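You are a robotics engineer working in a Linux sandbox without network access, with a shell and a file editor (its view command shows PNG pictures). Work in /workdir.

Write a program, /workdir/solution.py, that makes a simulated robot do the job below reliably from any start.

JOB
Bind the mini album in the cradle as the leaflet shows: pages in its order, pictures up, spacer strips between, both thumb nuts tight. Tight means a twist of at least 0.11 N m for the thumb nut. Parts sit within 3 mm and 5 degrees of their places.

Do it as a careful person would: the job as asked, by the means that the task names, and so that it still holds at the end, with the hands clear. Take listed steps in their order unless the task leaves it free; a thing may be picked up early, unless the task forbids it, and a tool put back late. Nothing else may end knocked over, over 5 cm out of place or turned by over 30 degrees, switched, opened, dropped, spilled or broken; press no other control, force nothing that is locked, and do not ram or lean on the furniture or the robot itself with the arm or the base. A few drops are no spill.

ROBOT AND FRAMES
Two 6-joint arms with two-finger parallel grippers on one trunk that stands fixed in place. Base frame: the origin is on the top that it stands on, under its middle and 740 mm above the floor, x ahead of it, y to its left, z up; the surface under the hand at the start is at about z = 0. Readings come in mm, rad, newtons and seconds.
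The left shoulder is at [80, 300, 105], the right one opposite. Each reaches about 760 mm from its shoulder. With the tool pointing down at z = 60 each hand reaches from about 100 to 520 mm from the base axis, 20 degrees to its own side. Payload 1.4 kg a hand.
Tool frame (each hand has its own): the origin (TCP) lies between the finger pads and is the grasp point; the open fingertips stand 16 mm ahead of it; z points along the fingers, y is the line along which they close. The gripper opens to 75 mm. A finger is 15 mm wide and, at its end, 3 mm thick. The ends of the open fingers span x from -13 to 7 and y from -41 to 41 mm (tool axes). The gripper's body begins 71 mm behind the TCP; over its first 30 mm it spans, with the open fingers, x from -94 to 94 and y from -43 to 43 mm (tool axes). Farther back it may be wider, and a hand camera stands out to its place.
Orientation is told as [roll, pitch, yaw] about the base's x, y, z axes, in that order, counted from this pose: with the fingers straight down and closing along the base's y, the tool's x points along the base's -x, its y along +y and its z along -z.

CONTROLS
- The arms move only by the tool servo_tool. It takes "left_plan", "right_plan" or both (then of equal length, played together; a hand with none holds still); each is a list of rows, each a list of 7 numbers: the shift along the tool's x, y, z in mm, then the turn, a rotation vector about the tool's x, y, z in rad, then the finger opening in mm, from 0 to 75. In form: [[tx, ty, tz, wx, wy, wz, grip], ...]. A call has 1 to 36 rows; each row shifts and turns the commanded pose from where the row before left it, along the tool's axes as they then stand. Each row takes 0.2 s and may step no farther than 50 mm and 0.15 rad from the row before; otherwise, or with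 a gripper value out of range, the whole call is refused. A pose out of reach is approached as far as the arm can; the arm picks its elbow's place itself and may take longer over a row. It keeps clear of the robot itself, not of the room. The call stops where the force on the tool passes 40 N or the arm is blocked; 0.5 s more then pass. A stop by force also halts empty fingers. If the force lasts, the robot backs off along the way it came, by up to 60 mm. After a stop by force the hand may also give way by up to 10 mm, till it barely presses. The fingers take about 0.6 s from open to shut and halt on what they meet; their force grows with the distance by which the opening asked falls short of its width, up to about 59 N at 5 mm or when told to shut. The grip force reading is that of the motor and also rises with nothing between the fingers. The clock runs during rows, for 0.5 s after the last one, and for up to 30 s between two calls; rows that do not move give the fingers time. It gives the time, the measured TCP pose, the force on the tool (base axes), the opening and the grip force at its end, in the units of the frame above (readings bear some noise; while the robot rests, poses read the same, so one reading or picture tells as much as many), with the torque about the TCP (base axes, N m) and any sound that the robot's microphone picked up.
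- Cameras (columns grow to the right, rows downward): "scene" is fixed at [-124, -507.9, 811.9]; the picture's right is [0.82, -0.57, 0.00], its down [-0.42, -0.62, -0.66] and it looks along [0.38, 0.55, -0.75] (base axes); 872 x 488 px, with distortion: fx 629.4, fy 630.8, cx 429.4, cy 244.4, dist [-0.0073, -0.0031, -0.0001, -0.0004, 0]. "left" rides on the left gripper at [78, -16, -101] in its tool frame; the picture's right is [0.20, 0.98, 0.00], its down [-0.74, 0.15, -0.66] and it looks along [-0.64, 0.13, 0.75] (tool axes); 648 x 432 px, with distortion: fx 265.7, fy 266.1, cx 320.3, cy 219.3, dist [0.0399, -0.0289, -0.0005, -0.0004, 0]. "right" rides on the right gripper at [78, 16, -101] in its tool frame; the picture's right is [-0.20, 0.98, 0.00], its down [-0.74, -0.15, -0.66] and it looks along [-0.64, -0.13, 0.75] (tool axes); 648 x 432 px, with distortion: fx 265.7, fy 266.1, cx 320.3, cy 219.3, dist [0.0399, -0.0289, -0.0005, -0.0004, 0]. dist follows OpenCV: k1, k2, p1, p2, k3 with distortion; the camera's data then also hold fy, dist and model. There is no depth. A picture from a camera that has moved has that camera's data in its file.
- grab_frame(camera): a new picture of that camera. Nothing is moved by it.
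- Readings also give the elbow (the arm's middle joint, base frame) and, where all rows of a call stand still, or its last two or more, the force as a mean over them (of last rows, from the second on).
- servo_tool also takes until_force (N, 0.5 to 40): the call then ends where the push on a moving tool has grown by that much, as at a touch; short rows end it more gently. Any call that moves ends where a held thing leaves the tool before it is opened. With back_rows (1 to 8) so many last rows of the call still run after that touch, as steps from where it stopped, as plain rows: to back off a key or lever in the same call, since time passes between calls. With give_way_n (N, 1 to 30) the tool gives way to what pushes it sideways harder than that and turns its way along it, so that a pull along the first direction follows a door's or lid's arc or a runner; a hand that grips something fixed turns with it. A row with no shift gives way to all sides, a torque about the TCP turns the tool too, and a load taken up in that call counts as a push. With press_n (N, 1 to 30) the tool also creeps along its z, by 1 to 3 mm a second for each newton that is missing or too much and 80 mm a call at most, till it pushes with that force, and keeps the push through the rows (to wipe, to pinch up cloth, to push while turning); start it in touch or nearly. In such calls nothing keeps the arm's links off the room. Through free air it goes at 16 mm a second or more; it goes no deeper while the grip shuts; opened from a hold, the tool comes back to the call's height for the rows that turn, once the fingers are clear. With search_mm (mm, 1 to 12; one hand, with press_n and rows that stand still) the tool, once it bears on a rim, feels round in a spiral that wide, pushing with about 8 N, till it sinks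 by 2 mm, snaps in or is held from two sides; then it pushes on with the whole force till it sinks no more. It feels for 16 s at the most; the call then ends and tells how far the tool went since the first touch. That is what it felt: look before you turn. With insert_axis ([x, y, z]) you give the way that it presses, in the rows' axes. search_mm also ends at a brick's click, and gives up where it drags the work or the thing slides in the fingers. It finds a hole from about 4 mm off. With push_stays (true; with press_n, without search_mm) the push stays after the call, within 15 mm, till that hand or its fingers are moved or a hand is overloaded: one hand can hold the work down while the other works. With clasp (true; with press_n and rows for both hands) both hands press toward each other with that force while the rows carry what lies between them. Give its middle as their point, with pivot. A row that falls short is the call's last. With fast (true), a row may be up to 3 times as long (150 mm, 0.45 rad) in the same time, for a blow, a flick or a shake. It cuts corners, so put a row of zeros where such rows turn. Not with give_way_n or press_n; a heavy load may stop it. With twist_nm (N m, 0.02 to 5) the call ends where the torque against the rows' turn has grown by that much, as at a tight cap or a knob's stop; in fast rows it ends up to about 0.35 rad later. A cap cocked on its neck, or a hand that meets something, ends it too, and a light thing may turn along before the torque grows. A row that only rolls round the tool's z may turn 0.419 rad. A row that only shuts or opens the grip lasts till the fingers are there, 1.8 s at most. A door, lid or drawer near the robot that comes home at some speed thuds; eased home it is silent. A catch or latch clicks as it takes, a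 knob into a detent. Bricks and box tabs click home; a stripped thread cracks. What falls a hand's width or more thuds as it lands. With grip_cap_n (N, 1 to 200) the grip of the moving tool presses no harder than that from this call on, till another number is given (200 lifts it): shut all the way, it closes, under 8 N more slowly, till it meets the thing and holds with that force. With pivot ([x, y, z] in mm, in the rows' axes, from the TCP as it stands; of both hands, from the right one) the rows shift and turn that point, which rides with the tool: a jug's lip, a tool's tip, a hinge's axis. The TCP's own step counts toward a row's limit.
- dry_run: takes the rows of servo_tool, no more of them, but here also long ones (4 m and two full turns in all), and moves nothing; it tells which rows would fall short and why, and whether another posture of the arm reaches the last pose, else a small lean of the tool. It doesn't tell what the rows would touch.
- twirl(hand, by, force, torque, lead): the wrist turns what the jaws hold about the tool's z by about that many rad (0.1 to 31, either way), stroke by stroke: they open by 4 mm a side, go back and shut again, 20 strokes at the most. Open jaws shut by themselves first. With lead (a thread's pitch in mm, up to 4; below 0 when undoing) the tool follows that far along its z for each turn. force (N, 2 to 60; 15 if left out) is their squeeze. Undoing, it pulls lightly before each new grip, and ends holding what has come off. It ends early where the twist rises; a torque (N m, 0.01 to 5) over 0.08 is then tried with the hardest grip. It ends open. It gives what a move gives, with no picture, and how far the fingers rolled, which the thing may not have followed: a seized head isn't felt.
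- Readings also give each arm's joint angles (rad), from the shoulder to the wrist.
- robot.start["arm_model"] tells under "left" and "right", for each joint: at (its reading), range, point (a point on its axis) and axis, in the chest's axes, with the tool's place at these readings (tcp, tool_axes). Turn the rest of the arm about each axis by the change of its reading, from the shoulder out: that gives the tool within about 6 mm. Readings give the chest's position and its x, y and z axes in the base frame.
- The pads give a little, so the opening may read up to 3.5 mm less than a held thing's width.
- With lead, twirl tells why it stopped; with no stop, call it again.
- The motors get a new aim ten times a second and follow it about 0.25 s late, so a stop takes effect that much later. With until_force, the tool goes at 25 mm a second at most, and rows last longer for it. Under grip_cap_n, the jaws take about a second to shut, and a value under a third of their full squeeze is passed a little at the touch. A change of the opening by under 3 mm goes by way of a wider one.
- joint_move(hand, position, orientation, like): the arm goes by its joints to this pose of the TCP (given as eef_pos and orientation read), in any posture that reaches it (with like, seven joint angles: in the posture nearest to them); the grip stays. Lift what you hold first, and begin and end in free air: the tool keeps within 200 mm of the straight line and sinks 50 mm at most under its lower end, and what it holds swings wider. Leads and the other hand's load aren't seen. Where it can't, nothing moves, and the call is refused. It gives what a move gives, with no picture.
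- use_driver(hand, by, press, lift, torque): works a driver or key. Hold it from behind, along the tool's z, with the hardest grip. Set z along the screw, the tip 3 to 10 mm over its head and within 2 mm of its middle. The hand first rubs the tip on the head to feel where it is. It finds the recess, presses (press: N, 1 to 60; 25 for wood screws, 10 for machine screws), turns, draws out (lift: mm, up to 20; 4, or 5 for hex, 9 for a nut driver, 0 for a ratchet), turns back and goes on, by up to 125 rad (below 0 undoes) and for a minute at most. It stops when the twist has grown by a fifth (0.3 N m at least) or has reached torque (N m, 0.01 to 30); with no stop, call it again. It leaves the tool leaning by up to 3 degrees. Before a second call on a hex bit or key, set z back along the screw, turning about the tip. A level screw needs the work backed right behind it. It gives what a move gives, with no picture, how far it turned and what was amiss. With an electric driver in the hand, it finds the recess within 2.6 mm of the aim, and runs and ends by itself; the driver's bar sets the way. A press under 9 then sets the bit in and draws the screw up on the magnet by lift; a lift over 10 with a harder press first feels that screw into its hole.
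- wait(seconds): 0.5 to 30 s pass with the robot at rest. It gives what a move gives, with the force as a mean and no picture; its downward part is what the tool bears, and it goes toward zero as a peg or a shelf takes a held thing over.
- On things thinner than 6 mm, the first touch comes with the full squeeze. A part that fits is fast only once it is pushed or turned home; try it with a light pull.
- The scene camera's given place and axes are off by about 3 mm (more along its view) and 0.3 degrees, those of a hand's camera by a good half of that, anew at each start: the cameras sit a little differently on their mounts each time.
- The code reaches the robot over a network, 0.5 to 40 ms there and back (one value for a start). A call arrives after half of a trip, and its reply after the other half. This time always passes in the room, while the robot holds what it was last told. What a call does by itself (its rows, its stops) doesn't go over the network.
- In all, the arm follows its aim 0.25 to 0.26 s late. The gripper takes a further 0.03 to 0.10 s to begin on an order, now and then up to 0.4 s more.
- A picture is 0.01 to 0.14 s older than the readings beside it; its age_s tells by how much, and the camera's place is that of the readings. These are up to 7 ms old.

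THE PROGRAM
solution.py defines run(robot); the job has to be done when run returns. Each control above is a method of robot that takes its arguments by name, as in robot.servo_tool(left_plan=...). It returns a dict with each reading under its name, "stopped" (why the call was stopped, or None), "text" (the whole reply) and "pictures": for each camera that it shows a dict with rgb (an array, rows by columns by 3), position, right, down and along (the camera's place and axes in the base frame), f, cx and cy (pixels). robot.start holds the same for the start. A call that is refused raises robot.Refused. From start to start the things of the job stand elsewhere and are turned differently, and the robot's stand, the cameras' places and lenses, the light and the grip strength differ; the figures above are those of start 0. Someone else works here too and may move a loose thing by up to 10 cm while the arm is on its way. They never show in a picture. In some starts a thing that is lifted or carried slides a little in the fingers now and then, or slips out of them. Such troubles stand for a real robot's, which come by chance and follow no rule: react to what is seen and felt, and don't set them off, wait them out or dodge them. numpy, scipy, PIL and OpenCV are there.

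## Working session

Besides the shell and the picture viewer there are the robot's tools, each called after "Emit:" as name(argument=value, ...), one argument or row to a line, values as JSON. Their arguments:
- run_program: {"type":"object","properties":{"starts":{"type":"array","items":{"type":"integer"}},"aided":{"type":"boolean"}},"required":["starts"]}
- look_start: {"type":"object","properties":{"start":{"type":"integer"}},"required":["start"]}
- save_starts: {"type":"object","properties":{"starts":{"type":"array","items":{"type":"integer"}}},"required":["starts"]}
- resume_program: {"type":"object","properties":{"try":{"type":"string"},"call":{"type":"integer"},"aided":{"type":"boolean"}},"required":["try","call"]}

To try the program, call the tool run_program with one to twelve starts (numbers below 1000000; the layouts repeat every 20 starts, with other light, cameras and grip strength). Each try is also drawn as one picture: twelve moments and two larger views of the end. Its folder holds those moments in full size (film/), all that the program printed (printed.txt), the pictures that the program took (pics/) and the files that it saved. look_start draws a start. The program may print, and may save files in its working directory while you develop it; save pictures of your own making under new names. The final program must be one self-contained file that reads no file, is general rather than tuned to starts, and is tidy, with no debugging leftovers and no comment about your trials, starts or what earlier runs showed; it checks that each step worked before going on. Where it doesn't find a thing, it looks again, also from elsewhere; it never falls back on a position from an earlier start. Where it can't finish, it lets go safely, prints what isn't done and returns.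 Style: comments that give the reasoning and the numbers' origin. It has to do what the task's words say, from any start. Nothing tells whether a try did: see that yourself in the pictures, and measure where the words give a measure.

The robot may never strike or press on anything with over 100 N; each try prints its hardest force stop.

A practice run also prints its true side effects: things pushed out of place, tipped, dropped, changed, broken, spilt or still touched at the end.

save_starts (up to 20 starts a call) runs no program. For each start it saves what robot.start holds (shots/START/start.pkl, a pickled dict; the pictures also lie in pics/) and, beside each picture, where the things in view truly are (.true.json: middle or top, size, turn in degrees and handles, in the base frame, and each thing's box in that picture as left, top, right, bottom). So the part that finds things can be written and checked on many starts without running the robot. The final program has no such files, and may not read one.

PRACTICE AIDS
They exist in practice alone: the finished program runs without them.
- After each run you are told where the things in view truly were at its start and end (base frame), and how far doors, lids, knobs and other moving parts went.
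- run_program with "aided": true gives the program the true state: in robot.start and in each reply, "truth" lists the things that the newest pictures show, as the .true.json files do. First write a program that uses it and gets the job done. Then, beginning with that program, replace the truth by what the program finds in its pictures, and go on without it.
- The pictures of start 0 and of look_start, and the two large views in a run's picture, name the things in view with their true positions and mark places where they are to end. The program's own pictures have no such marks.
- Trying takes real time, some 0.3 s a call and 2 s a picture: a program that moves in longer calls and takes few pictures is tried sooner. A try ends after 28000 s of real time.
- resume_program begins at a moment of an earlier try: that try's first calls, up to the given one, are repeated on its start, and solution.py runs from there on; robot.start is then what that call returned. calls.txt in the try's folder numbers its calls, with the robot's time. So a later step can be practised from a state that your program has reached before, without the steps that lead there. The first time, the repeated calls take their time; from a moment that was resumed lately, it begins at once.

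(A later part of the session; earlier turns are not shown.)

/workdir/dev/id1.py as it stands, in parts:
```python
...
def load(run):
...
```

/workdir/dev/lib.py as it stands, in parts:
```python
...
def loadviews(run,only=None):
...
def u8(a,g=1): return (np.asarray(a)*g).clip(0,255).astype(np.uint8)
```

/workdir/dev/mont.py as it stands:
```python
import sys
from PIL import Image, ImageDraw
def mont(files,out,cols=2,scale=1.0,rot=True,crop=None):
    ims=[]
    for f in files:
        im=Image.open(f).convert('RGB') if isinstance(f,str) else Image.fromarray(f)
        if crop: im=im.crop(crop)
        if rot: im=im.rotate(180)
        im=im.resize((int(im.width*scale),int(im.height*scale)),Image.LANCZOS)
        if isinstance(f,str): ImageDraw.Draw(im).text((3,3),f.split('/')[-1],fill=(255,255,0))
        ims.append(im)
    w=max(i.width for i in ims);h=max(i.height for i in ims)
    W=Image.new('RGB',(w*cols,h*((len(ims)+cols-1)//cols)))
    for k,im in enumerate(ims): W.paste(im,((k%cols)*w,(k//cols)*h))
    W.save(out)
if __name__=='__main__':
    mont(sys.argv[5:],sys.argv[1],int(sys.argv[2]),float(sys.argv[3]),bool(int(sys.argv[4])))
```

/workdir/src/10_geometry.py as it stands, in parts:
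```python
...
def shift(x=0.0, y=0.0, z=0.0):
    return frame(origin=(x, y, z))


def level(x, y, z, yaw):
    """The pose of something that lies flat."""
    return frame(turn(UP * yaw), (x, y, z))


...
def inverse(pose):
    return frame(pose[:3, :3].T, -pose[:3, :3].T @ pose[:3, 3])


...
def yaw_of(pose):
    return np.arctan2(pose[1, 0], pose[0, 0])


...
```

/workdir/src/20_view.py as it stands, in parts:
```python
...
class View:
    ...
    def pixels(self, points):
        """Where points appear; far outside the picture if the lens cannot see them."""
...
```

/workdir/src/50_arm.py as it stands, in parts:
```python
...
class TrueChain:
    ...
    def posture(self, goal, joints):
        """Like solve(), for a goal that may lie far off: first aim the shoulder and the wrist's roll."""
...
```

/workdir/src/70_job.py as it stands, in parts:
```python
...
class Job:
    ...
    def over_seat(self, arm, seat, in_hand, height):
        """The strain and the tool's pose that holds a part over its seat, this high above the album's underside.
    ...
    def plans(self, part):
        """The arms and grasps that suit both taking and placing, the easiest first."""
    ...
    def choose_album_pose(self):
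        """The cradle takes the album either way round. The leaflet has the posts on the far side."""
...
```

```bash
cd /workdir/dev; cat > plan_eval.py <<'E'
from lib import *
import json,time
class _U(pickle.Unpickler):
    def persistent_load(self, pid): return None if pid[0]=='@' else globals()[pid]
seen=set()
for L in range(20):
    th=json.load(open(f'/workdir/shots/{L}/pics/000_scene.true.json'))['things']
    cr=[t for t in th if 'cradle' in t['name']][0]; key=(tuple(cr['centre']),cr['yaw'])
    if key in seen: continue
    seen.add(key)
    job=_U(open('/workdir/runs/027_start22/state_20.pkl','rb')).load()
    pc=[t for t in th if t['name']=='post cover'][0]; d=np.array(pc['centre'][:2])-(225,-395)
    for p in job.parts: p.pose=shift(*d)@p.pose
    for n,t in zip(job.nuts,[t for t in th if 'nut' in t['name']]): n.pose=level(*t['centre'][:2],8,0)
    job.cradle.pose=level(*cr['centre'][:2],8,np.radians(cr['yaw']))
    t0=time.time(); job.choose_album_pose(); print('layout',L,key,'album yaw',np.degrees(yaw_of(job.album.pose)).round(),round(time.time()-t0,1))
    for p in job.parts:
        c,arm,g,pose,seat=next(job.plans(p))
        q=arm.true.posture(pose@g,arm.joints); s,goal=job.over_seat(arm,seat,inverse(g),p.rim+3); q2=arm.true.posture(goal,arm.joints)
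        if c>0.025 or q[2]<.9 or q2[2]<.9: print('   %-16s %5s cost %.3f lean %5.2f'%(p.name,arm.name,c,g[2,0]),'take',q[2:],'place',q2[2:],'%.3f'%s)
E
python plan_eval.py
```

```text
layout 0 ((230.0, 20.0, 23.0), -90.0) album yaw -90.0 1.2
layout 1 ((248.0, 68.0, 23.0), 171.0) album yaw -9.0 0.9
layout 2 ((230.0, -80.0, 23.0), -90.0) album yaw -90.0 3.3
   red page          left cost 0.033 lean -0.12 take [ 1.7   0.99  1.45 -0.84] place [ 1.08  1.34  1.48 -0.44] 0.000
   yellow page       left cost 0.032 lean -0.12 take [ 2.03  0.97  1.43 -1.31] place [ 1.08  1.34  1.48 -0.44] 0.000
   green page        left cost 0.030 lean -0.12 take [ 2.41  0.96  1.44 -1.12] place [ 1.08  1.34  1.48 -0.44] 0.000
layout 3 ((280.0, 20.0, 23.0), -90.0) album yaw -90.0 1.3
   thumb nut         left cost 0.017 lean  0.00 take [ 0.89  1.38  1.54 -0.03] place [1.39 1.36 1.54 0.67] 0.000
   thumb nut        right cost 0.033 lean  0.00 take [0.79 1.36 1.56 0.07] place [ 1.34  1.31  1.56 -0.83] 0.000
layout 4 ((280.0, 70.0, 23.0), -90.0) album yaw -90.0 1.5
   patterned cover  right cost 0.033 lean -0.12 take [ 1.89  0.92  1.45 -1.22] place [ 1.05  1.28  1.5  -0.43] 0.000
   spacer strip     right cost 0.034 lean -0.12 take [ 1.78  0.9   1.47 -0.8 ] place [ 0.96  1.32  1.49 -0.47] 0.000
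   spacer strip     right cost 0.035 lean -0.12 take [ 1.55  0.99  1.46 -0.92] place [ 0.96  1.32  1.49 -0.47] 0.000
   spacer strip     right cost 0.036 lean -0.12 take [ 1.25  1.1   1.46 -0.94] place [ 0.96  1.32  1.49 -0.47] 0.000
   spacer strip     right cost 0.033 lean -0.12 take [ 1.97  0.85  1.48 -0.66] place [ 0.96  1.32  1.49 -0.47] 0.000
layout 9 ((230.0, -30.0, 23.0), -90.0) album yaw -90.0 2.3
layout 12 ((240.0, 9.0, 23.0), 165.0) album yaw -15.0 1.1
layout 13 ((266.0, 68.0, 23.0), -67.0) album yaw -67.0 1.1
   spacer strip     right cost 0.034 lean -0.12 take [ 1.78  0.9   1.47 -0.8 ] place [ 1.02  1.32  1.46 -0.82] 0.000
   spacer strip     right cost 0.035 lean -0.12 take [ 1.55  0.99  1.46 -0.92] place [ 1.02  1.32  1.46 -0.82] 0.000
   spacer strip     right cost 0.036 lean -0.12 take [ 1.25  1.1   1.46 -0.94] place [ 1.02  1.32  1.46 -0.82] 0.000
   spacer strip     right cost 0.033 lean -0.12 take [ 1.97  0.85  1.48 -0.66] place [ 1.02  1.32  1.46 -0.82] 0.000
   thumb nut         left cost 0.033 lean -0.12 take [ 1.04  1.21  1.54 -0.03] place [1.78 1.2  1.62 0.7 ] 0.000
layout 15 ((234.0, 51.0, 23.0), 12.0) album yaw -168.0 1.0
layout 19 ((228.0, 38.0, 23.0), -4.0) album yaw -4.0 1.4
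```

Emit:
look_start(
  start=1,
)

```text
clock: 0.0
left_eef_pos: [398.6, 297.4, 131.7]
left_orientation: [-0.005, -0.003, 0.003]
left_contact_force: [-0.7, -0.6, -0.3]
left_moment: [-0.03, 0.02, -0.02]
left_opening: 74.8
left_finger_force: 0.0
left_joint angles: [0.003, 0.433, 0.0, 1.269, 1.436, 1.566, 0.009]
left_elbow: [193.6, 298.5, 345.2]
right_eef_pos: [398.5, -297.7, 131.0]
right_orientation: [0.005, -0.003, -0.007]
right_contact_force: [-0.3, -0.2, 1.2]
right_moment: [-0.03, 0.02, 0.0]
right_opening: 75.1
right_finger_force: 0.1
right_joint angles: [0.003, 0.433, 0.0, 1.271, 1.435, 1.566, 0.009]
right_elbow: [190.8, -300.3, 344.5]
chest position: [-0.2, 0.0, 104.9]
chest axes: [[1.0, 0.0, 0.0], [0.0, 1.0, 0.0], [0.0, 0.0, 1.0]]
pictures: runs/031_start1/pics/000_scene.png, runs/031_start1/pics/000_right.png, runs/031_start1/pics/000_left.png
```

View /workdir/runs/027_start21/film.png

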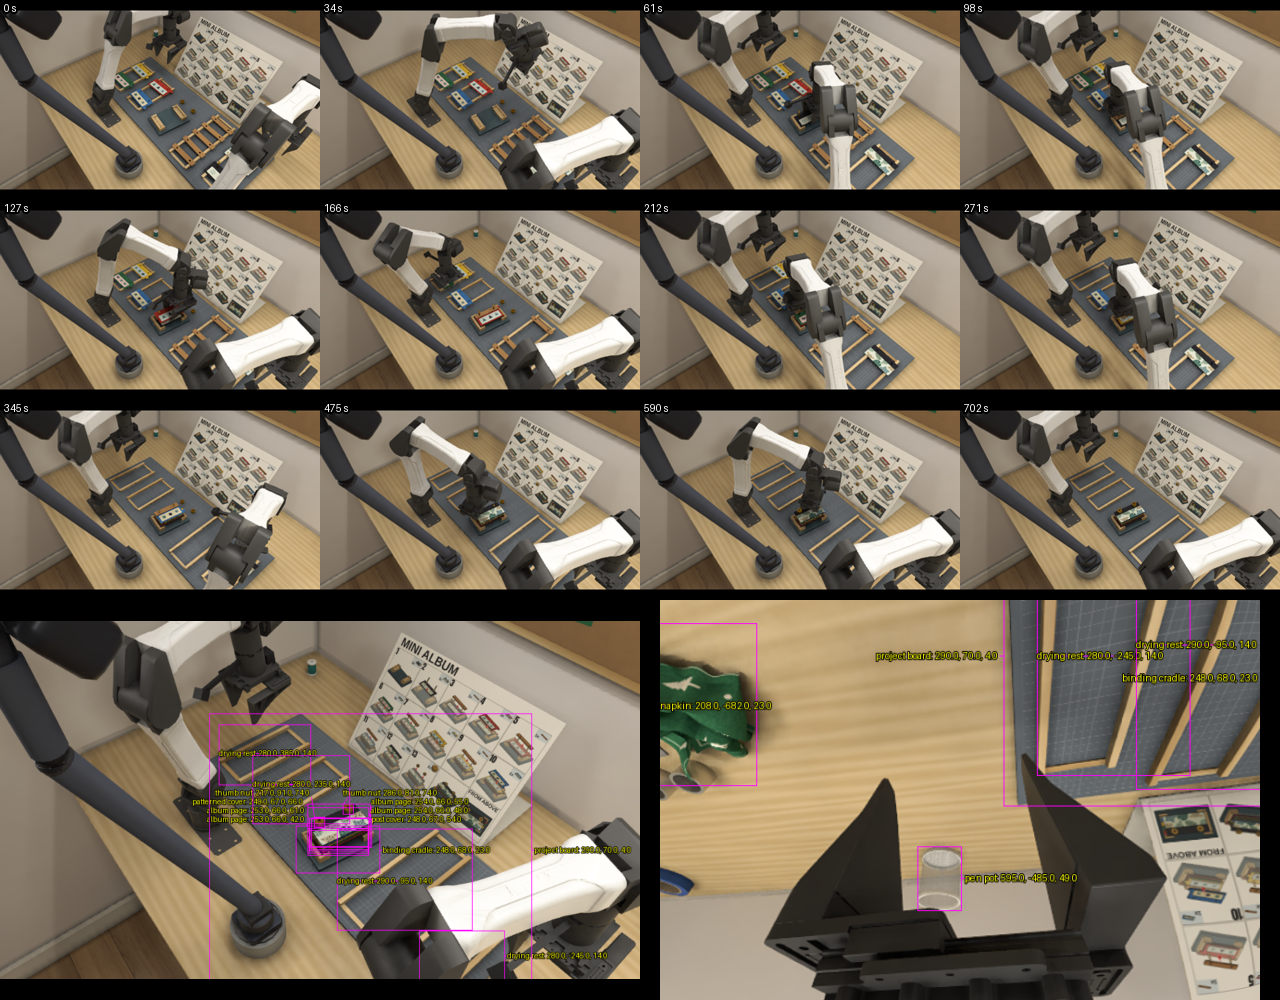

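```bash
cd /workdir/dev; cat > t4.py <<'E'
from lib import *
V=loadviews('027_start21',only=range(0,17))
for v in V[:17]: print(v.index,v.h,v.where,end='; ')
P=level(248,68,8,np.radians(171)); ims=[]
for k in (5,8,15):
    v=V[k]; c=v.pixels(P[:3,3]+(0,0,15)).astype(int); 
    im=cv2.getRectSubPix(u8(v.rgb,1.3),(260,220),(float(c[0]),float(c[1]))); ims.append(cv2.resize(im,None,fx=2.2,fy=2.2,interpolation=cv2.INTER_CUBIC)[::-1,::-1])
top=np.hstack(ims)
L=np.hstack([cv2.resize(u8(V[k].rgb,1.1)[::-1,::-1],(top.shape[1]//2,572),interpolation=cv2.INTER_CUBIC) for k in (9,10)])
cv2.imwrite('/workdir/pics/t4.png',np.vstack([top,L])[...,::-1])
E
python t4.py
```

```text
0 left find_mat<bind; 1 left find_mat<bind; 2 right find_mat<bind; 3 right survey<look_round; 4 right survey<look_round; 5 right survey<look_round; 6 left survey<look_round; 7 left survey<look_round; 8 left survey<look_round; 9 left read_leaflet<bind; 10 left read_leaflet<bind; 11 right see_lying<take; 12 right see_lying<take; 13 right see_lying<take; 14 right see_held<take; 15 right see_held<set_on; 16 right see_held<guide_down; 
```

View /workdir/pics/t4.png

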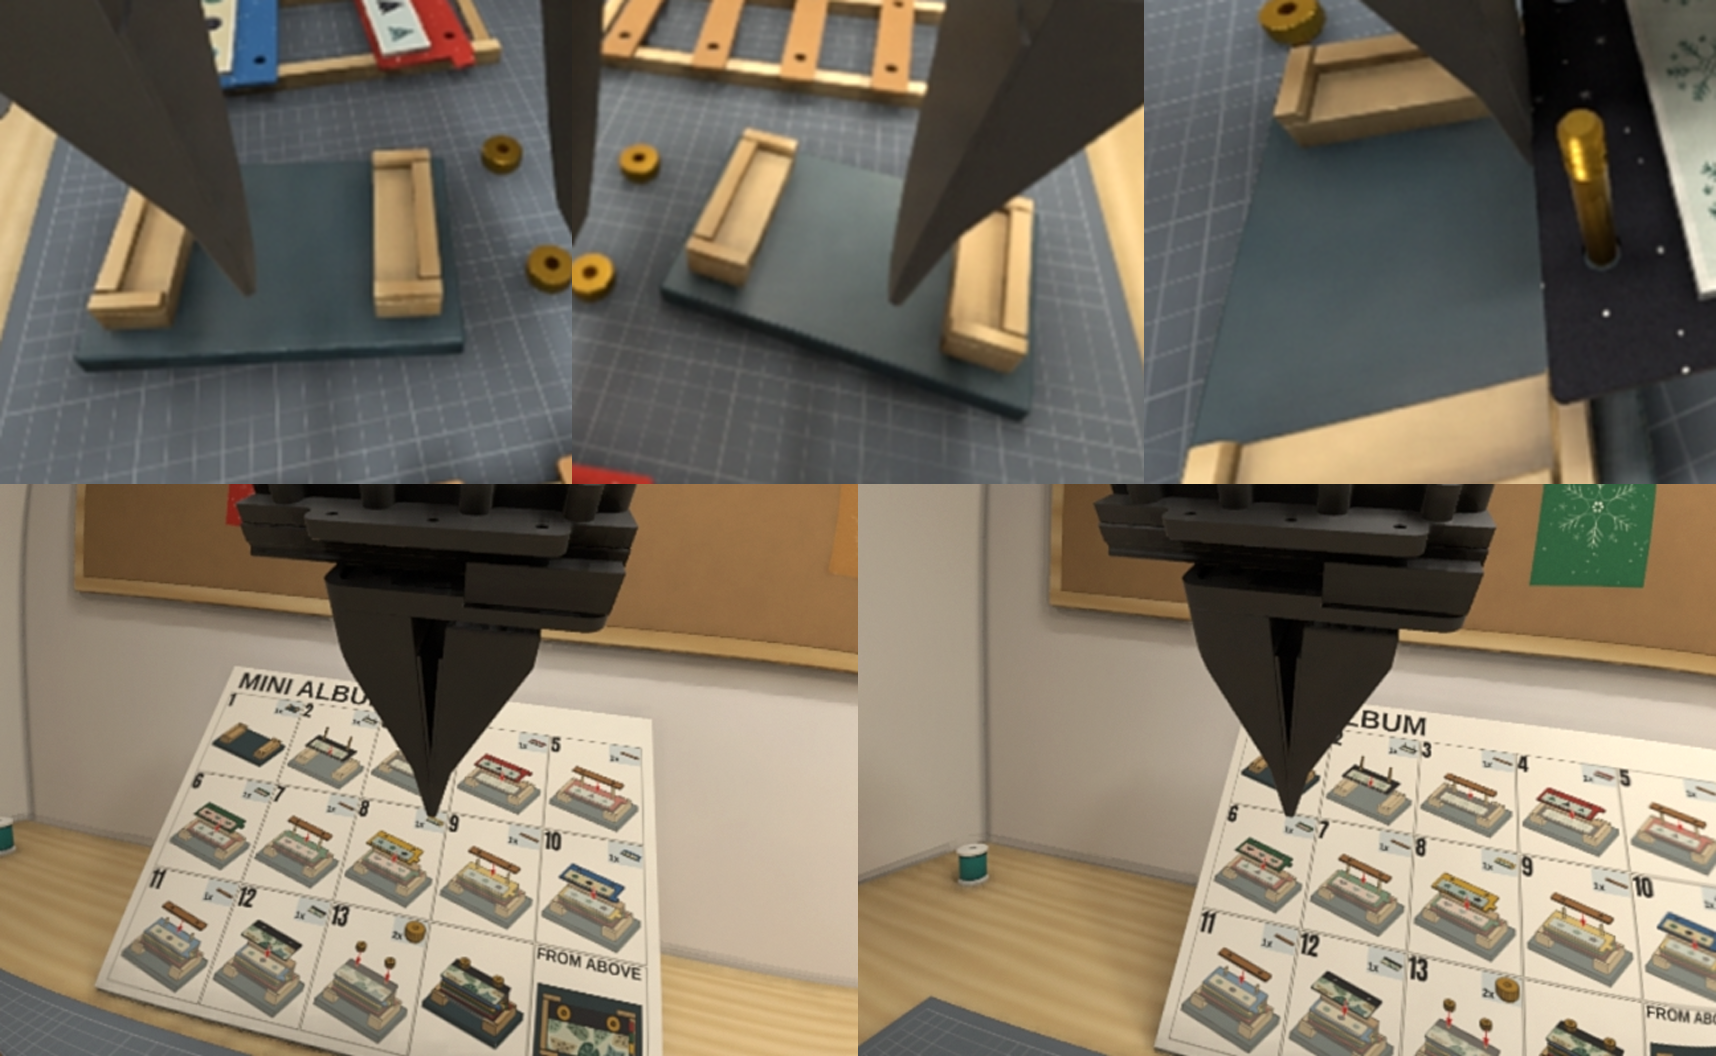

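```bash
cd /workdir; ls; wc -l src/*.py dev/*.py; cat build.py
```

```text
build.py
dev
pics
runs
shots
solution.py
src
start0
    10 src/00_head.py
    77 src/10_geometry.py
    61 src/20_view.py
   179 src/30_mat.py
   132 src/40_edges.py
   319 src/50_arm.py
   279 src/60_things.py
    39 src/65_leaflet.py
   558 src/70_job.py
    11 src/80_run.py
    13 dev/base.py
    20 dev/cr.py
    39 dev/cr2.py
    16 dev/cr3.py
     5 dev/cr4.py
     9 dev/data0.py
    67 dev/fing.py
    28 dev/friction0.py
    33 dev/geo.py
   112 dev/grid.py
    72 dev/hooks.py
    19 dev/id1.py
    15 dev/id2.py
     9 dev/id3.py
    10 dev/id4.py
    24 dev/id5.py
    30 dev/ident0.py
    36 dev/ident1.py
    20 dev/kin0.py
    33 dev/lib.py
    17 dev/mont.py
    12 dev/nut0.py
    22 dev/nutdim.py
    20 dev/plan_eval.py
    12 dev/plot.py
    18 dev/resume0.py
    22 dev/resume1.py
    15 dev/run0.py
    10 dev/slides.py
    22 dev/survey0.py
    12 dev/t1.py
    11 dev/t2.py
     4 dev/t3.py
    10 dev/t4.py
    16 dev/v.py
    34 dev/vis0.py
  2532 total
import glob,sys
files=sorted(glob.glob('/workdir/src/[0-9]*.py'))+['/workdir/dev/'+a for a in sys.argv[1:]]
parts=[open(f).read().strip('\n') for f in files]
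open('/workdir/solution.py','w').write('\n\n\n'.join(parts)+'\n')
compile(open('/workdir/solution.py').read(),'solution.py','exec'); print('built',len(open('/workdir/solution.py').read().split('\n')),'lines')
```

```bash
cd /workdir; cat src/70_job.py
```

```text
# ---------------------------------------------------------------------------
# The job
# ---------------------------------------------------------------------------

CLEAR = 95.0    # fingertips travel this high: the posts reach up to z = 76, a nut on a post's tip to 86
SQUEEZE = 30.0  # N, for carrying
TOUCH = 8.0     # N; the joints' friction alone makes the vertical force read up to 4 N
DEPTH = 9.5     # the fingertips reach this far below a part on a rest, so that it may slide some way
SEATED = 3.5    # mm: a picture gives a part's height to 2 mm, and one that has caught is 5 mm high or more
STROKE = 1.8    # rad that the hand turns to either side of straight ahead; the last joint ends at 2.06
TWIST = 0.16    # N m: the 0.11 asked for, and half as much again for the coarse torque reading
ATTEMPTS = 5


class Trouble(Exception):
    """A step did not work."""


def note(*a):
    pass


Plan = namedtuple("Plan", "cost arm grasp pose seat")


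class Job:
    def __init__(self, robot):
        self.robot = robot
        self.left, self.right = self.arms = [Arm(robot, name) for name in ("left", "right")]
        self.working = None  # the arm that is out of its parking place
        self.mat = None
        self.cradle, self.post_cover, self.top_cover = Cradle(), PostCover(), PatternedCover()
        self.pages = {colour: Page(colour) for colour in PAGE_COLOURS}
        self.strips, self.nuts = [Strip() for _ in range(5)], [Nut() for _ in range(2)]
        self.parts = [self.post_cover, self.top_cover, *self.pages.values(), *self.strips, *self.nuts]
        self.album = Album()

    @property
    def missing(self):
        """The parts that are not yet in their places."""
        return [part for part in self.parts if part not in self.album.parts + self.album.nuts]

    # -- getting about --

    def rise(self, arm):
        arm.go(raised(arm.pose, max(CLEAR + FINGERTIP - arm.pose[2, 3], 3)), pace=15, fine=True)

    def park(self):
        """The arms refuse to bring their tools closer together than some 200 mm."""
        if self.working:
            self.travel(self.working, upright(230, self.working.side * 370, 190, 0))
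            self.working = None

    def engage(self, arm):
        """Have the other arm make way."""
        if self.working is not arm:
            self.park()
        self.working = arm

    def way_to(self, arm, goal):
        """Up, across and down."""
        here, height = arm.pose, CLEAR + FINGERTIP
        if np.linalg.norm((goal - here)[:2, 3]) < 12 and np.linalg.norm(difference(here, goal)[3:]) < 0.3:
            return [goal]
        return [raised(pose, height - pose[2, 3]) for pose in (here, goal) if pose[2, 3] < height - 3] + [goal]

    def travel(self, arm, goal):
        self.engage(arm)
        for _ in range(4):  # a row at the edge of the reach may fall short, which ends the call
            if arm.go(*self.way_to(arm, goal), pace=25 if arm.load else 35):
                return
            if arm.reading["stopped"]:
                break
        raise Trouble(f"the {arm.name} arm did not get through")

    # -- finding things --

    def find_mat(self):
        self.mat = find_mat(View(self.robot.start["pictures"]["scene"]))
        if self.mat is None:
            for arm in self.arms:  # they may hide too much of it
                self.travel(arm, upright(150, arm.side * 520, 250, arm.side * 1.2))
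                self.working = None
            self.mat = find_mat(View(self.robot.grab_frame(camera="scene")["pictures"]["scene"]))
        if self.mat is None:
            raise Trouble("the mat is not to be seen")
        # The scene camera misplaces the mat by up to 20 mm, the hand at its start pose by about 3 mm.
        self.left.mat = self.mat
        if self.left.look().sure:
            self.mat = shift(*(self.left.read_pose() - self.left.pose)[:2, 3]) @ self.mat
        for arm in self.arms:
            arm.mat, arm.sightings = self.mat, []
            arm.look()

    def survey(self, lanes):
        """Pictures from lines along the mat, so many mm beyond its middle, each camera looking inward."""
        views = []
        for arm in (self.right, self.left):
            for lane, distance in product(lanes, (325, 195, 80)):
                self.travel(arm, self.mat @ upright(lane, arm.side * distance, 125, -arm.side * np.pi / 2))
                views.append(arm.look())
        return [view for view in views if view.sure]

    def find_cradle(self, views):
        """Someone may have moved it. Once parts lie in it, the uppermost shows where it is."""
        cradle, album = self.cradle, self.album
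        if cradle.pose is None:
            cradle.pose = next(iter(search(cradle, views, self.mat, MAT_TOP)), None)
            return cradle.pose is not None
        top = album.parts[-1] if album.parts else cradle
        was = album.place_of(top, album.thick - top.thick) if album.parts else cradle.pose
        result = fit(top.edges, nearest_views(views, was), was, LYING)
        note('cradle', result.share, result.count, difference(was, result.pose))
        # If it is nowhere to be seen, something has fallen onto it.
        for pose in [] if top.is_shown_by(result) else search(top, views, self.mat, was[2, 3])[:1]:
            change = level(*pose[:2, 3], 0, wrap(yaw_of(pose) - yaw_of(was), top.period)) @ shift(*-was[:2, 3])
            cradle.pose = change @ cradle.pose
            album.pose = None if album.pose is None else change @ album.pose
        return True

    def left_on_album(self, part, views):
        """The pose of a part that was last seen over the cradle, if it is still there."""
        if part.pose is None or not self.cradle.covers(part.pose):
            return None
        result = fit_around(part, nearest_views(views, part.pose), part.pose, (1, 1, 3, 0.05, 0.05, 0.02))
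        note('left on album', part.name, result.share, result.count, difference(part.pose, result.pose))
        return result.pose if part.is_shown_by(result) else None

    def find_parts(self, parts, views):
        """Give each of these parts the best pose that nothing else has taken."""
        for part in parts:
            part.pose = self.left_on_album(part, views)
        for part in parts:
            for support in part.supports:
                if part.pose is None:
                    alike = [other for other in parts if other.name == part.name and other.pose is None]
                    for other, pose in zip(alike, search(part, views, self.mat, support, [self.cradle, *parts])):
                        other.pose = pose

    def look_round(self, wanted):
        """Find the cradle and the loose parts anew; look from elsewhere too while a wanted one is not found."""
        loose = [part for part in self.missing if all(part is not arm.load for arm in self.arms)]
        views = []
        for lanes in ((0,), (-95, 85)):
            views += self.survey(lanes)
            if not views or not self.find_cradle(views):
                lost = [self.cradle]
                continue
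            self.find_parts(loose, views)
            lost = [part for part in wanted if part.pose is None]
            note('found', [(part.name, None if part.pose is None else part.pose[:3, 3].round().tolist()) for part in loose])
            if not lost:
                return
        raise Trouble(f"the {lost[0].name} is not to be found")

    def read_leaflet(self):
        arm, views = self.left, []
        for places in (((100, -40, 220), (100, 130, 220)), ((70, 45, 260), (110, -110, 200), (110, 220, 200))):
            arm.grip = 0.0  # shut fingers hide less of it
            for place in places:
                self.travel(arm, self.mat @ frame(turn((0, -0.7, 0)), place) @ FINGERS_DOWN)
                views.append(arm.look())
            arm.grip = WIDE_OPEN
            order = page_order(views, self.mat)
            if order:
                return [self.pages[colour] for colour in order]
        raise Trouble("the leaflet cannot be read")

    # -- planning --

    def grasp_of(self, part, yaw, lean):
        """The tool's pose in a part's frame: across its width, leaning about the line along which it closes."""
        floor = MAT_TOP
        if self.cradle.covers(part.pose):
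            floor = self.album.pose[2, 3] + self.album.thick if self.album.parts else MAT_TOP + Cradle.thick
        # They must stay off what the part lies on, and off the stack until it is 4 mm down the posts.
        depth = min(DEPTH, max(part.pose[2, 3] - floor, 0) - part.thick / 8, POST_TOP - 4.5 - self.album.thick)
        middle = part.thick / 2
        return upright(0, 0, middle, yaw) @ frame(turn((0, lean, 0))) @ shift(z=middle + depth - FINGERTIP)

    def over_seat(self, arm, seat, in_hand, height):
        """The strain and the tool's pose that holds a part over its seat, this high above the album's underside.

        At the end of its reach the tool cannot point straight down. A board may then roll a
        little about the line of its holes, which still lets it slide down the posts.
        """
        options = []
        for roll in (0, 0.05, -0.05, 0.1, -0.1):
            rolled = frame(turn((roll, 0, 0)), (0, POST_Y, height)) @ shift(y=-POST_Y)
            goal = self.album.pose @ rolled @ seat @ inverse(in_hand)
            options.append((arm.strain(goal) + 0.4 * abs(roll), goal))
            if options[-1][0] < 0.02:
                break
        return min(options, key=lambda option: option[0])

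    def holding(self, arm, height):
        """The tool's pose that holds its load over the load's seat."""
        return self.over_seat(arm, arm.load.seat, arm.in_hand, height)[1]

    def choices(self, arm, part):
        """The ways to handle a part: the tool's yaw on it, which of its like poses counts, and its seat."""
        if not isinstance(part, Nut):
            return [(yaw, part.pose @ level(0, 0, 0, half), part.seat)
                    for yaw in (0, np.pi) for half in np.arange(0, 6, part.period)]
        ahead = arm.bearing(self.album.pose) - yaw_of(self.album.pose)
        return [(0, level(*part.pose[:3, 3], arm.bearing(part.pose)), level(x, POST_Y, 0, ahead + 0.5 * STROKE))
                for x in self.album.free_posts]

    def plans(self, part):
        """The arms and grasps that suit both taking and placing, the easiest first."""
        options = []
        for lean in (0, 0.12, -0.12, 0.25, -0.25):
            for arm in self.arms:
                for yaw, pose, seat in self.choices(arm, part):
                    grasp = self.grasp_of(part, yaw, lean)
                    taking = arm.strain(pose @ grasp)
                    if taking < AT_LIMIT + 0.3:
                        placing = self.over_seat(arm, seat, inverse(grasp), part.rim + 3)[0]
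                        far = sum(arm.distance(place) for place in (pose, self.album.pose @ seat))
                        cost = taking + 3 * placing + 0.15 * abs(lean) + 2e-5 * far
                        options.append(Plan(cost, arm, grasp, pose, seat))
            options.sort(key=lambda option: -option.cost)
            while options and options[-1].cost < 0.035:  # good enough to spare the reckoning of more
                yield options.pop()
        yield from reversed(options)

    def choose_album_pose(self):
        """The cradle takes the album either way round. The leaflet has the posts on the far side."""
        options = []
        for yaw in (0, np.pi):
            self.album.pose = pose = self.cradle.pose @ level(0, 0, Cradle.ledge, yaw)
            cost = max(next((plan.cost for plan in self.plans(part)), np.inf)
                       for part in (self.post_cover, self.top_cover, *self.pages.values()))
            options.append((cost - 0.2 * (inverse(self.mat) @ pose)[0, 1], pose))
            note('album option', np.degrees(yaw_of(pose)), cost)
        self.album.pose = min(options, key=lambda option: option[0])[1]

    # -- taking and letting go --

    def see_lying(self, arm, part):
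        view = arm.look()
        result = fit_around(part, [view], part.pose, LYING)
        note('lying', part.name, view.sure, result.share, result.count, difference(part.pose, result.pose))
        if not part.is_shown_by(result):
            raise Trouble(f"the {part.name} is no longer where it was")
        part.pose = result.pose

    def see_held(self, arm):
        """Measure the load; it may have slid in the fingers. Gives the picture."""
        part = arm.load
        if not arm.spans(part):
            raise Trouble(f"the {part.name} has slipped out of the fingers")
        view = arm.look()
        result = fit_around(part, [view], arm.pose @ arm.in_hand, part.slip, enough=arm.load_share - 0.04)
        note('held', part.name, view.sure, result.share, result.count, difference(arm.in_hand, inverse(arm.pose) @ result.pose), arm.opening, arm.read('contact_force'))
        if not part.is_shown_by(result):
            raise Trouble(f"the {part.name} is not in the fingers as it was")
        part.pose, arm.in_hand, arm.load_share = result.pose, inverse(arm.pose) @ result.pose, result.share
        return view

    def take(self, arm, part, grasp):
        def goal(height):
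            pose = raised(part.pose @ grasp, height)
            return frame(arm.nearest(pose)[:3, :3], pose[:3, 3])

        arm.grip = part.width + 13
        self.travel(arm, goal(part.height + 27))
        self.see_lying(arm, part)
        for attempt in range(5):
            # The rests' cross-bars, 4 mm high, lie 9 mm beside the parts: the fingers close in before they pass them.
            if not arm.go(goal(0 if attempt else 4), pace=8, fine=attempt > 0, until_force=2 * TOUCH):
                raise Trouble(f"the fingers met something beside the {part.name}")
            self.see_lying(arm, part)
            error = (goal(0) - arm.pose)[:3, 3]
            note('grasp error', error)
            if attempt and abs(error[2]) < 0.9 + 0.2 * attempt and np.linalg.norm(error[:2]) < 1.2 + 0.3 * attempt:
                break
            arm.grip = part.width + 8
        arm.set_grip(0, grip_cap_n=SQUEEZE)
        note('shut', arm.opening, arm.read('finger_force'))
        if not arm.spans(part):
            raise Trouble(f"the fingers did not close on the {part.name}")
        # Shutting centres and squares the part between the fingers.
        x, _, z = (inverse(arm.pose) @ part.pose)[:3, 3]
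        arm.load, arm.in_hand, arm.load_share = part, frame(inverse(grasp)[:3, :3], (x, 0, z)), 1.0
        arm.taken_from = start = arm.pose
        if tilt_of(part.pose) > 0.04:
            # A part that hangs aslant on a post is wedged till it lies level.
            start = level(*part.pose[:2, 3], carry(part.pose, part.leads)[:, 2].max(), yaw_of(part.pose))
            start = start @ inverse(arm.in_hand)
            arm.go(start, pace=3, fine=True)
        arm.go(raised(start, 18), pace=6, fine=True)
        self.see_held(arm)

    def fetch(self, part):
        """The arm that holds the part, after taking it if need be."""
        for arm in self.arms:
            if arm.load is part:
                return arm
        if part.pose is None:
            raise Trouble(f"the {part.name} is not in sight")
        for cost, arm, grasp, pose, seat in self.plans(part):
            self.engage(arm)
            if not arm.meets_itself(*self.way_to(arm, raised(pose @ grasp, -4))):
                note('PLAN', part.name, arm.name, cost, grasp[:3, 0])
                part.pose, part.seat = pose, seat
                self.take(arm, part, grasp)
                return arm
        raise Trouble(f"the {part.name} is out of reach")

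    def let_go(self, arm, width):
        """Open a little, for a picture stands 5 mm from a strip, and rise straight up."""
        arm.set_grip(width + 3.5)
        arm.load = None
        arm.go(raised(arm.pose, 16), pace=8, fine=True)
        arm.grip = WIDE_OPEN
        self.rise(arm)

    # -- stacking --

    def see_cradle(self, view, boxes):
        result = fit_around(self.cradle, [view], self.cradle.pose, (4, 4, 0.05, 0.001, 0.001, 0.06), boxes)
        note('cradle', result.share, result.count, difference(self.cradle.pose, result.pose))
        if not self.cradle.is_shown_by(result):
            raise Trouble("the cradle is no longer where it was")
        self.album.pose = result.pose @ inverse(self.cradle.pose) @ self.album.pose
        self.cradle.pose = result.pose

    def see_album(self, view, boxes=(), but=None):
        """The top part shows where the posts are to within its play on them, their own outlines show the rest."""
        album, top = self.album, self.album.parts[-1]
        middle, seat = np.mean(top.holes, axis=0), album.place_of(top, album.thick - top.thick)
        # Until the nuts are tight, the boards sag by up to 2 degrees about the line of their holes.
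        result = fit_about(middle, top.edges, [view], seat, (1.5, 1.5, 0.2, 0.03, 0.003, 0.02), boxes)
        if not top.is_shown_by(result):
            note('album', view.sure, result.share, result.count, difference(seat, result.pose))
            raise Trouble("the album is no longer where it was")
        rough = level(*carry(result.pose, middle)[:2], album.pose[2, 3], yaw_of(result.pose @ inverse(top.seat)))
        rough = rough @ shift(y=-POST_Y)
        marks = fit(lambda eye: album.marks(eye, but), [view], rough, (0.5, 0.5, 0.05, 0.001, 0.001, 0.007),
                    boxes, reaches=(3, 2, 2))
        note('album', view.sure, result.share, result.count, marks.share, marks.count, difference(album.pose, marks.pose), (marks.pose - rough)[:2, 3])
        album.pose = marks.pose

    def line_up(self, arm):
        """Bring the load to 2.5 mm above its rim, by way of a point above that.

        A joint that reverses first stands still for some 0.015 rad, which bends the path by up to
        3 mm. So the joints arrive on their way down, and a smaller tilt than that is left as it is.
        """
        here, rim = arm.pose, arm.load.rim
        change = difference(here, self.holding(arm, rim + 2.5))
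        if np.linalg.norm(change[3:5]) < 0.012:
            change[3:5] = 0
        goal = moved(here, change)
        lift = rim + 3 - self.album.misfit(arm.load, 0)[1].min()
        way = [raised(here, lift)] if lift > 2.4 else []
        arm.go(*way, raised(goal, 6), goal, pace=3, fine=not way)  # in touch, the lag is not the friction's

    def guide_down(self, arm, end):
        """Lower the load to the height end() above the album's underside, lined up as it passes its rim.

        A post's tip finds a hole from 1.4 mm off, and each move errs by about 0.35 mm.
        """
        part, rim, catches = arm.load, arm.load.rim, 0
        for step in range(25):
            self.see_held(arm)
            aside, heights = self.album.misfit(part, 0)
            pressing = arm.read("contact_force")[2] > TOUCH
            note('guide', aside, heights, pressing)
            if heights.max() < rim - 1 and aside < 1.8:
                if pressing or heights.max() < end() + 1:
                    return
                goal = self.holding(arm, max(end(), heights.mean() - 12))
            elif not pressing and aside < 0.55 + 0.03 * step and heights.max() < rim + 5 and np.ptp(heights) < 2:
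                goal = raised(arm.pose, max(end() - 1, rim - 5) - heights.mean())
            else:
                catches += pressing or heights.min() < rim - 1
                if catches > 4:
                    break
                self.line_up(arm)
                continue
            arm.go(goal, pace=3, fine=True, until_force=2.5 * TOUCH)
        raise Trouble(f"the {part.name} caught on its way down")

    def set_on(self, arm, end):
        """Bring the load to its seat, by way of a place beside it from which the seat can be seen."""
        part = arm.load
        above = self.holding(arm, part.rim + (18 if self.album.parts else 29))
        self.travel(arm, shift(*self.album.pose[:2, 1] * -(35 + part.width / 2)) @ above)
        view = self.see_held(arm)
        (self.see_album if self.album.parts else self.see_cradle)(view, part.boxes(part.pose))
        arm.go(self.holding(arm, part.rim + 18), self.holding(arm, part.rim + 8), pace=20)
        self.guide_down(arm, end)

    def is_threaded(self, part):
        """Whether the part lies over its seat, at whatever height."""
        if part.pose is None:
            return False
        aside, heights = self.album.misfit(part, 0)
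        return aside < 4 and heights.max() < part.rim - 1

    def press_down(self, arm, part):
        """A board that has stuck on the posts slides on when the shut fingers push between them."""
        def over(height):
            return self.album.pose @ upright(0, POST_Y, height + FINGERTIP, yaw)

        yaw = arm.bearing(self.album.pose) - yaw_of(self.album.pose)
        arm.grip = 0.0
        self.travel(arm, over(POST_TOP + 8))
        arm.go(over(self.album.thick + part.thick), pace=4, until_force=2 * TOUCH)
        self.let_go(arm, 0)

    def see_seated(self, arm, part):
        """Measure the part that was let go over its seat. Gives whether it is down, and the picture."""
        view, height = arm.look(), self.album.thick
        seat = self.album.place_of(part, height)
        results = [fit_around(part, [view], guess, (1, 1, 3, 0.05, 0.05, 0.02), enough=1) for guess in (seat, part.pose)]
        result = results[int(results[1].share > results[0].share + 0.03)]
        part.pose = result.pose
        note('seated', result.share, result.count, difference(seat, result.pose), *self.album.misfit(part, height))
        if not part.is_shown_by(result):
            raise Trouble(f"the {part.name} is not on its seat")
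        return self.album.misfit(part, height)[1].max() < SEATED, view

    def stack(self, part):
        def end():
            """The fingertips come down on the stack before the part does; it slides the rest of the way."""
            reach = -carry(inverse(arm.in_hand), (0, 0, FINGERTIP))[2]
            return self.album.thick + max(0, reach + 0.5) if self.album.parts else 0

        if self.is_threaded(part):  # it has slipped out of the fingers into place
            arm = min(self.arms, key=lambda arm: arm.distance(self.album.pose))
            self.travel(arm, upright(*self.album.pose[:2, 3], CLEAR + FINGERTIP, arm.bearing(self.album.pose)))
        else:
            arm = self.fetch(part)
            self.set_on(arm, end)
            self.let_go(arm, part.width)
        down, view = self.see_seated(arm, part)
        if not down and self.album.parts and self.is_threaded(part):
            self.press_down(arm, part)
            down, view = self.see_seated(arm, part)
        if not down:
            raise Trouble(f"the {part.name} has caught above its seat")
        self.album.parts.append(part)

    # -- the nuts --

    def at_nut(self, arm, nut, angle, height=0):
        """The tool's pose round a nut on its post, turned by an angle from straight ahead, its tips at the head's foot."""
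        return upright(*nut.pose[:2, 3], nut.pose[2, 3] + 3 + FINGERTIP + height, arm.bearing(nut.pose) + angle)

    def see_nut(self, arm, nut):
        """Its post gives the nut's place, so that one picture shows its height."""
        view, height = arm.look(), nut.pose[2, 3] - self.album.pose[2, 3]
        self.see_album(view, nut.boxes(nut.pose), but=nut.seat[0, 3])
        result = fit_around(nut, [view], self.album.place_of(nut, height), (0.3, 0.3, 3, 0.002, 0.002, 0.002))
        note('nut', view.sure, result.share, result.count, (inverse(self.album.pose) @ result.pose)[:3, 3], (inverse(self.album.pose) @ arm.pose)[:3, 3])
        if not nut.is_shown_by(result):
            raise Trouble("the thumb nut is not on its post")
        nut.pose = result.pose

    def grip_nut(self, arm, nut):
        """Close round the nut at the start of a stroke."""
        for attempt in range(4):
            self.see_nut(arm, nut)
            goal = self.at_nut(arm, nut, STROKE)
            if np.linalg.norm((goal - arm.pose)[:3, 3]) < 1.0 + 0.2 * attempt:
                break
            arm.go(goal, pace=5, fine=True, until_force=2.5 * TOUCH)
        arm.set_grip(0, grip_cap_n=40)  # the pads then slip on the knurl at about 0.3 N m, which spares the thread
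        if not arm.spans(nut):
            raise Trouble("the fingers did not close on the thumb nut")

    def turn_nut(self, arm, nut, angle, pace):
        """Turn the held nut clockwise. Tells whether the twist stopped that."""
        start = frame(arm.pose[:3, :3], np.r_[nut.pose[:2, 3], arm.pose[2, 3]])
        arm.swivel(start, nut.pose[:3, 3], -angle, pace, twist_nm=TWIST)
        note('turned', arm.read('moment'), arm.read('contact_force'), float(yaw_of(inverse(start) @ arm.pose)))
        return "torque" in (arm.reading["stopped"] or "")

    def screw_down(self, nut):
        """With a pitch of 1 mm, the 6.4 mm from the post's tip to the cover take a dozen strokes."""
        arm = min(self.arms, key=lambda arm: 2e-5 * arm.distance(nut.pose) + max(
            arm.strain(self.at_nut(arm, nut, angle)) for angle in (-STROKE, 0, STROKE)))
        arm.grip = nut.width + 14
        self.travel(arm, self.at_nut(arm, nut, STROKE, 20))
        stops = 0
        for _ in range(22):
            self.grip_nut(arm, nut)
            # A stop comes 0.25 s late. So after one, a short slow stroke checks that the nut holds the twist.
            stopped = self.turn_nut(arm, nut, *((0.5, 0.03) if stops else (2 * STROKE, 0.13)))
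            stops = stops + 1 if stopped else 0
            if stops == 2:
                break
            arm.set_grip(nut.width + 14)
            back = wrap(arm.bearing(nut.pose) - yaw_of(arm.pose @ FINGERS_DOWN)) + STROKE
            arm.swivel(self.at_nut(arm, nut, STROKE - back), nut.pose[:3, 3], back, 0.35, fast=True)
        self.let_go(arm, nut.width + 8)
        self.see_nut(arm, nut)
        if stops < 2 or self.album.misfit(nut, self.album.thick)[1].max() > 2:
            raise Trouble("the thumb nut did not come down tight")
        self.album.nuts.append(nut)

    def fasten(self, nut):
        if not self.is_threaded(nut):
            arm = self.fetch(nut)
            self.set_on(arm, lambda: POST_TOP - 2)  # there its thread meets the post's
            # Half a turn before letting go makes the thread bite.
            arm.swivel(arm.pose, nut.pose[:3, 3], -1.5 * STROKE, 0.13, twist_nm=TWIST)
            self.let_go(arm, nut.width + 4)
        self.screw_down(nut)

    # -- the whole --

    def free_hand(self):
        """After a mishap: let go of whatever is not carried freely, and rise clear."""
        arm = self.working
        if arm and arm.load and arm.spans(arm.load) and not self.is_threaded(arm.load):
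            self.rise(arm)
        elif arm:
            self.let_go(arm, arm.opening + 3 if arm.opening > 5 else 0)

    def persist(self, step, part):
        """Whatever goes wrong, things may no longer be where they were: look round, then go on from there."""
        for attempt in range(ATTEMPTS):
            try:
                if attempt:
                    self.look_round([part])
                return step(part)
            except Trouble as trouble:
                print(f"Trouble: {trouble}.")
                note('TROUBLE', trouble)
                self.free_hand()
        raise Trouble(f"{ATTEMPTS} attempts at the {part.name} have failed")

    def bind(self):
        self.find_mat()
        self.look_round(self.parts)
        pages = self.read_leaflet()
        note([page.name for page in pages])
        self.choose_album_pose()
        self.persist(self.stack, self.post_cover)
        for strip, board in zip(self.strips, [*pages, self.top_cover]):
            self.persist(self.stack, strip)
            self.persist(self.stack, board)
        for nut in self.nuts:
            self.persist(self.fasten, nut)

    def clear_hands(self):
        """Put back what is still held, and park."""
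        self.free_hand()
        for arm in self.arms:
            if arm.load:
                self.travel(arm, raised(arm.taken_from, 20))
                arm.go(raised(arm.taken_from, 1), pace=4, until_force=2 * TOUCH)
                self.let_go(arm, arm.load.width + 4)
        self.park()
```

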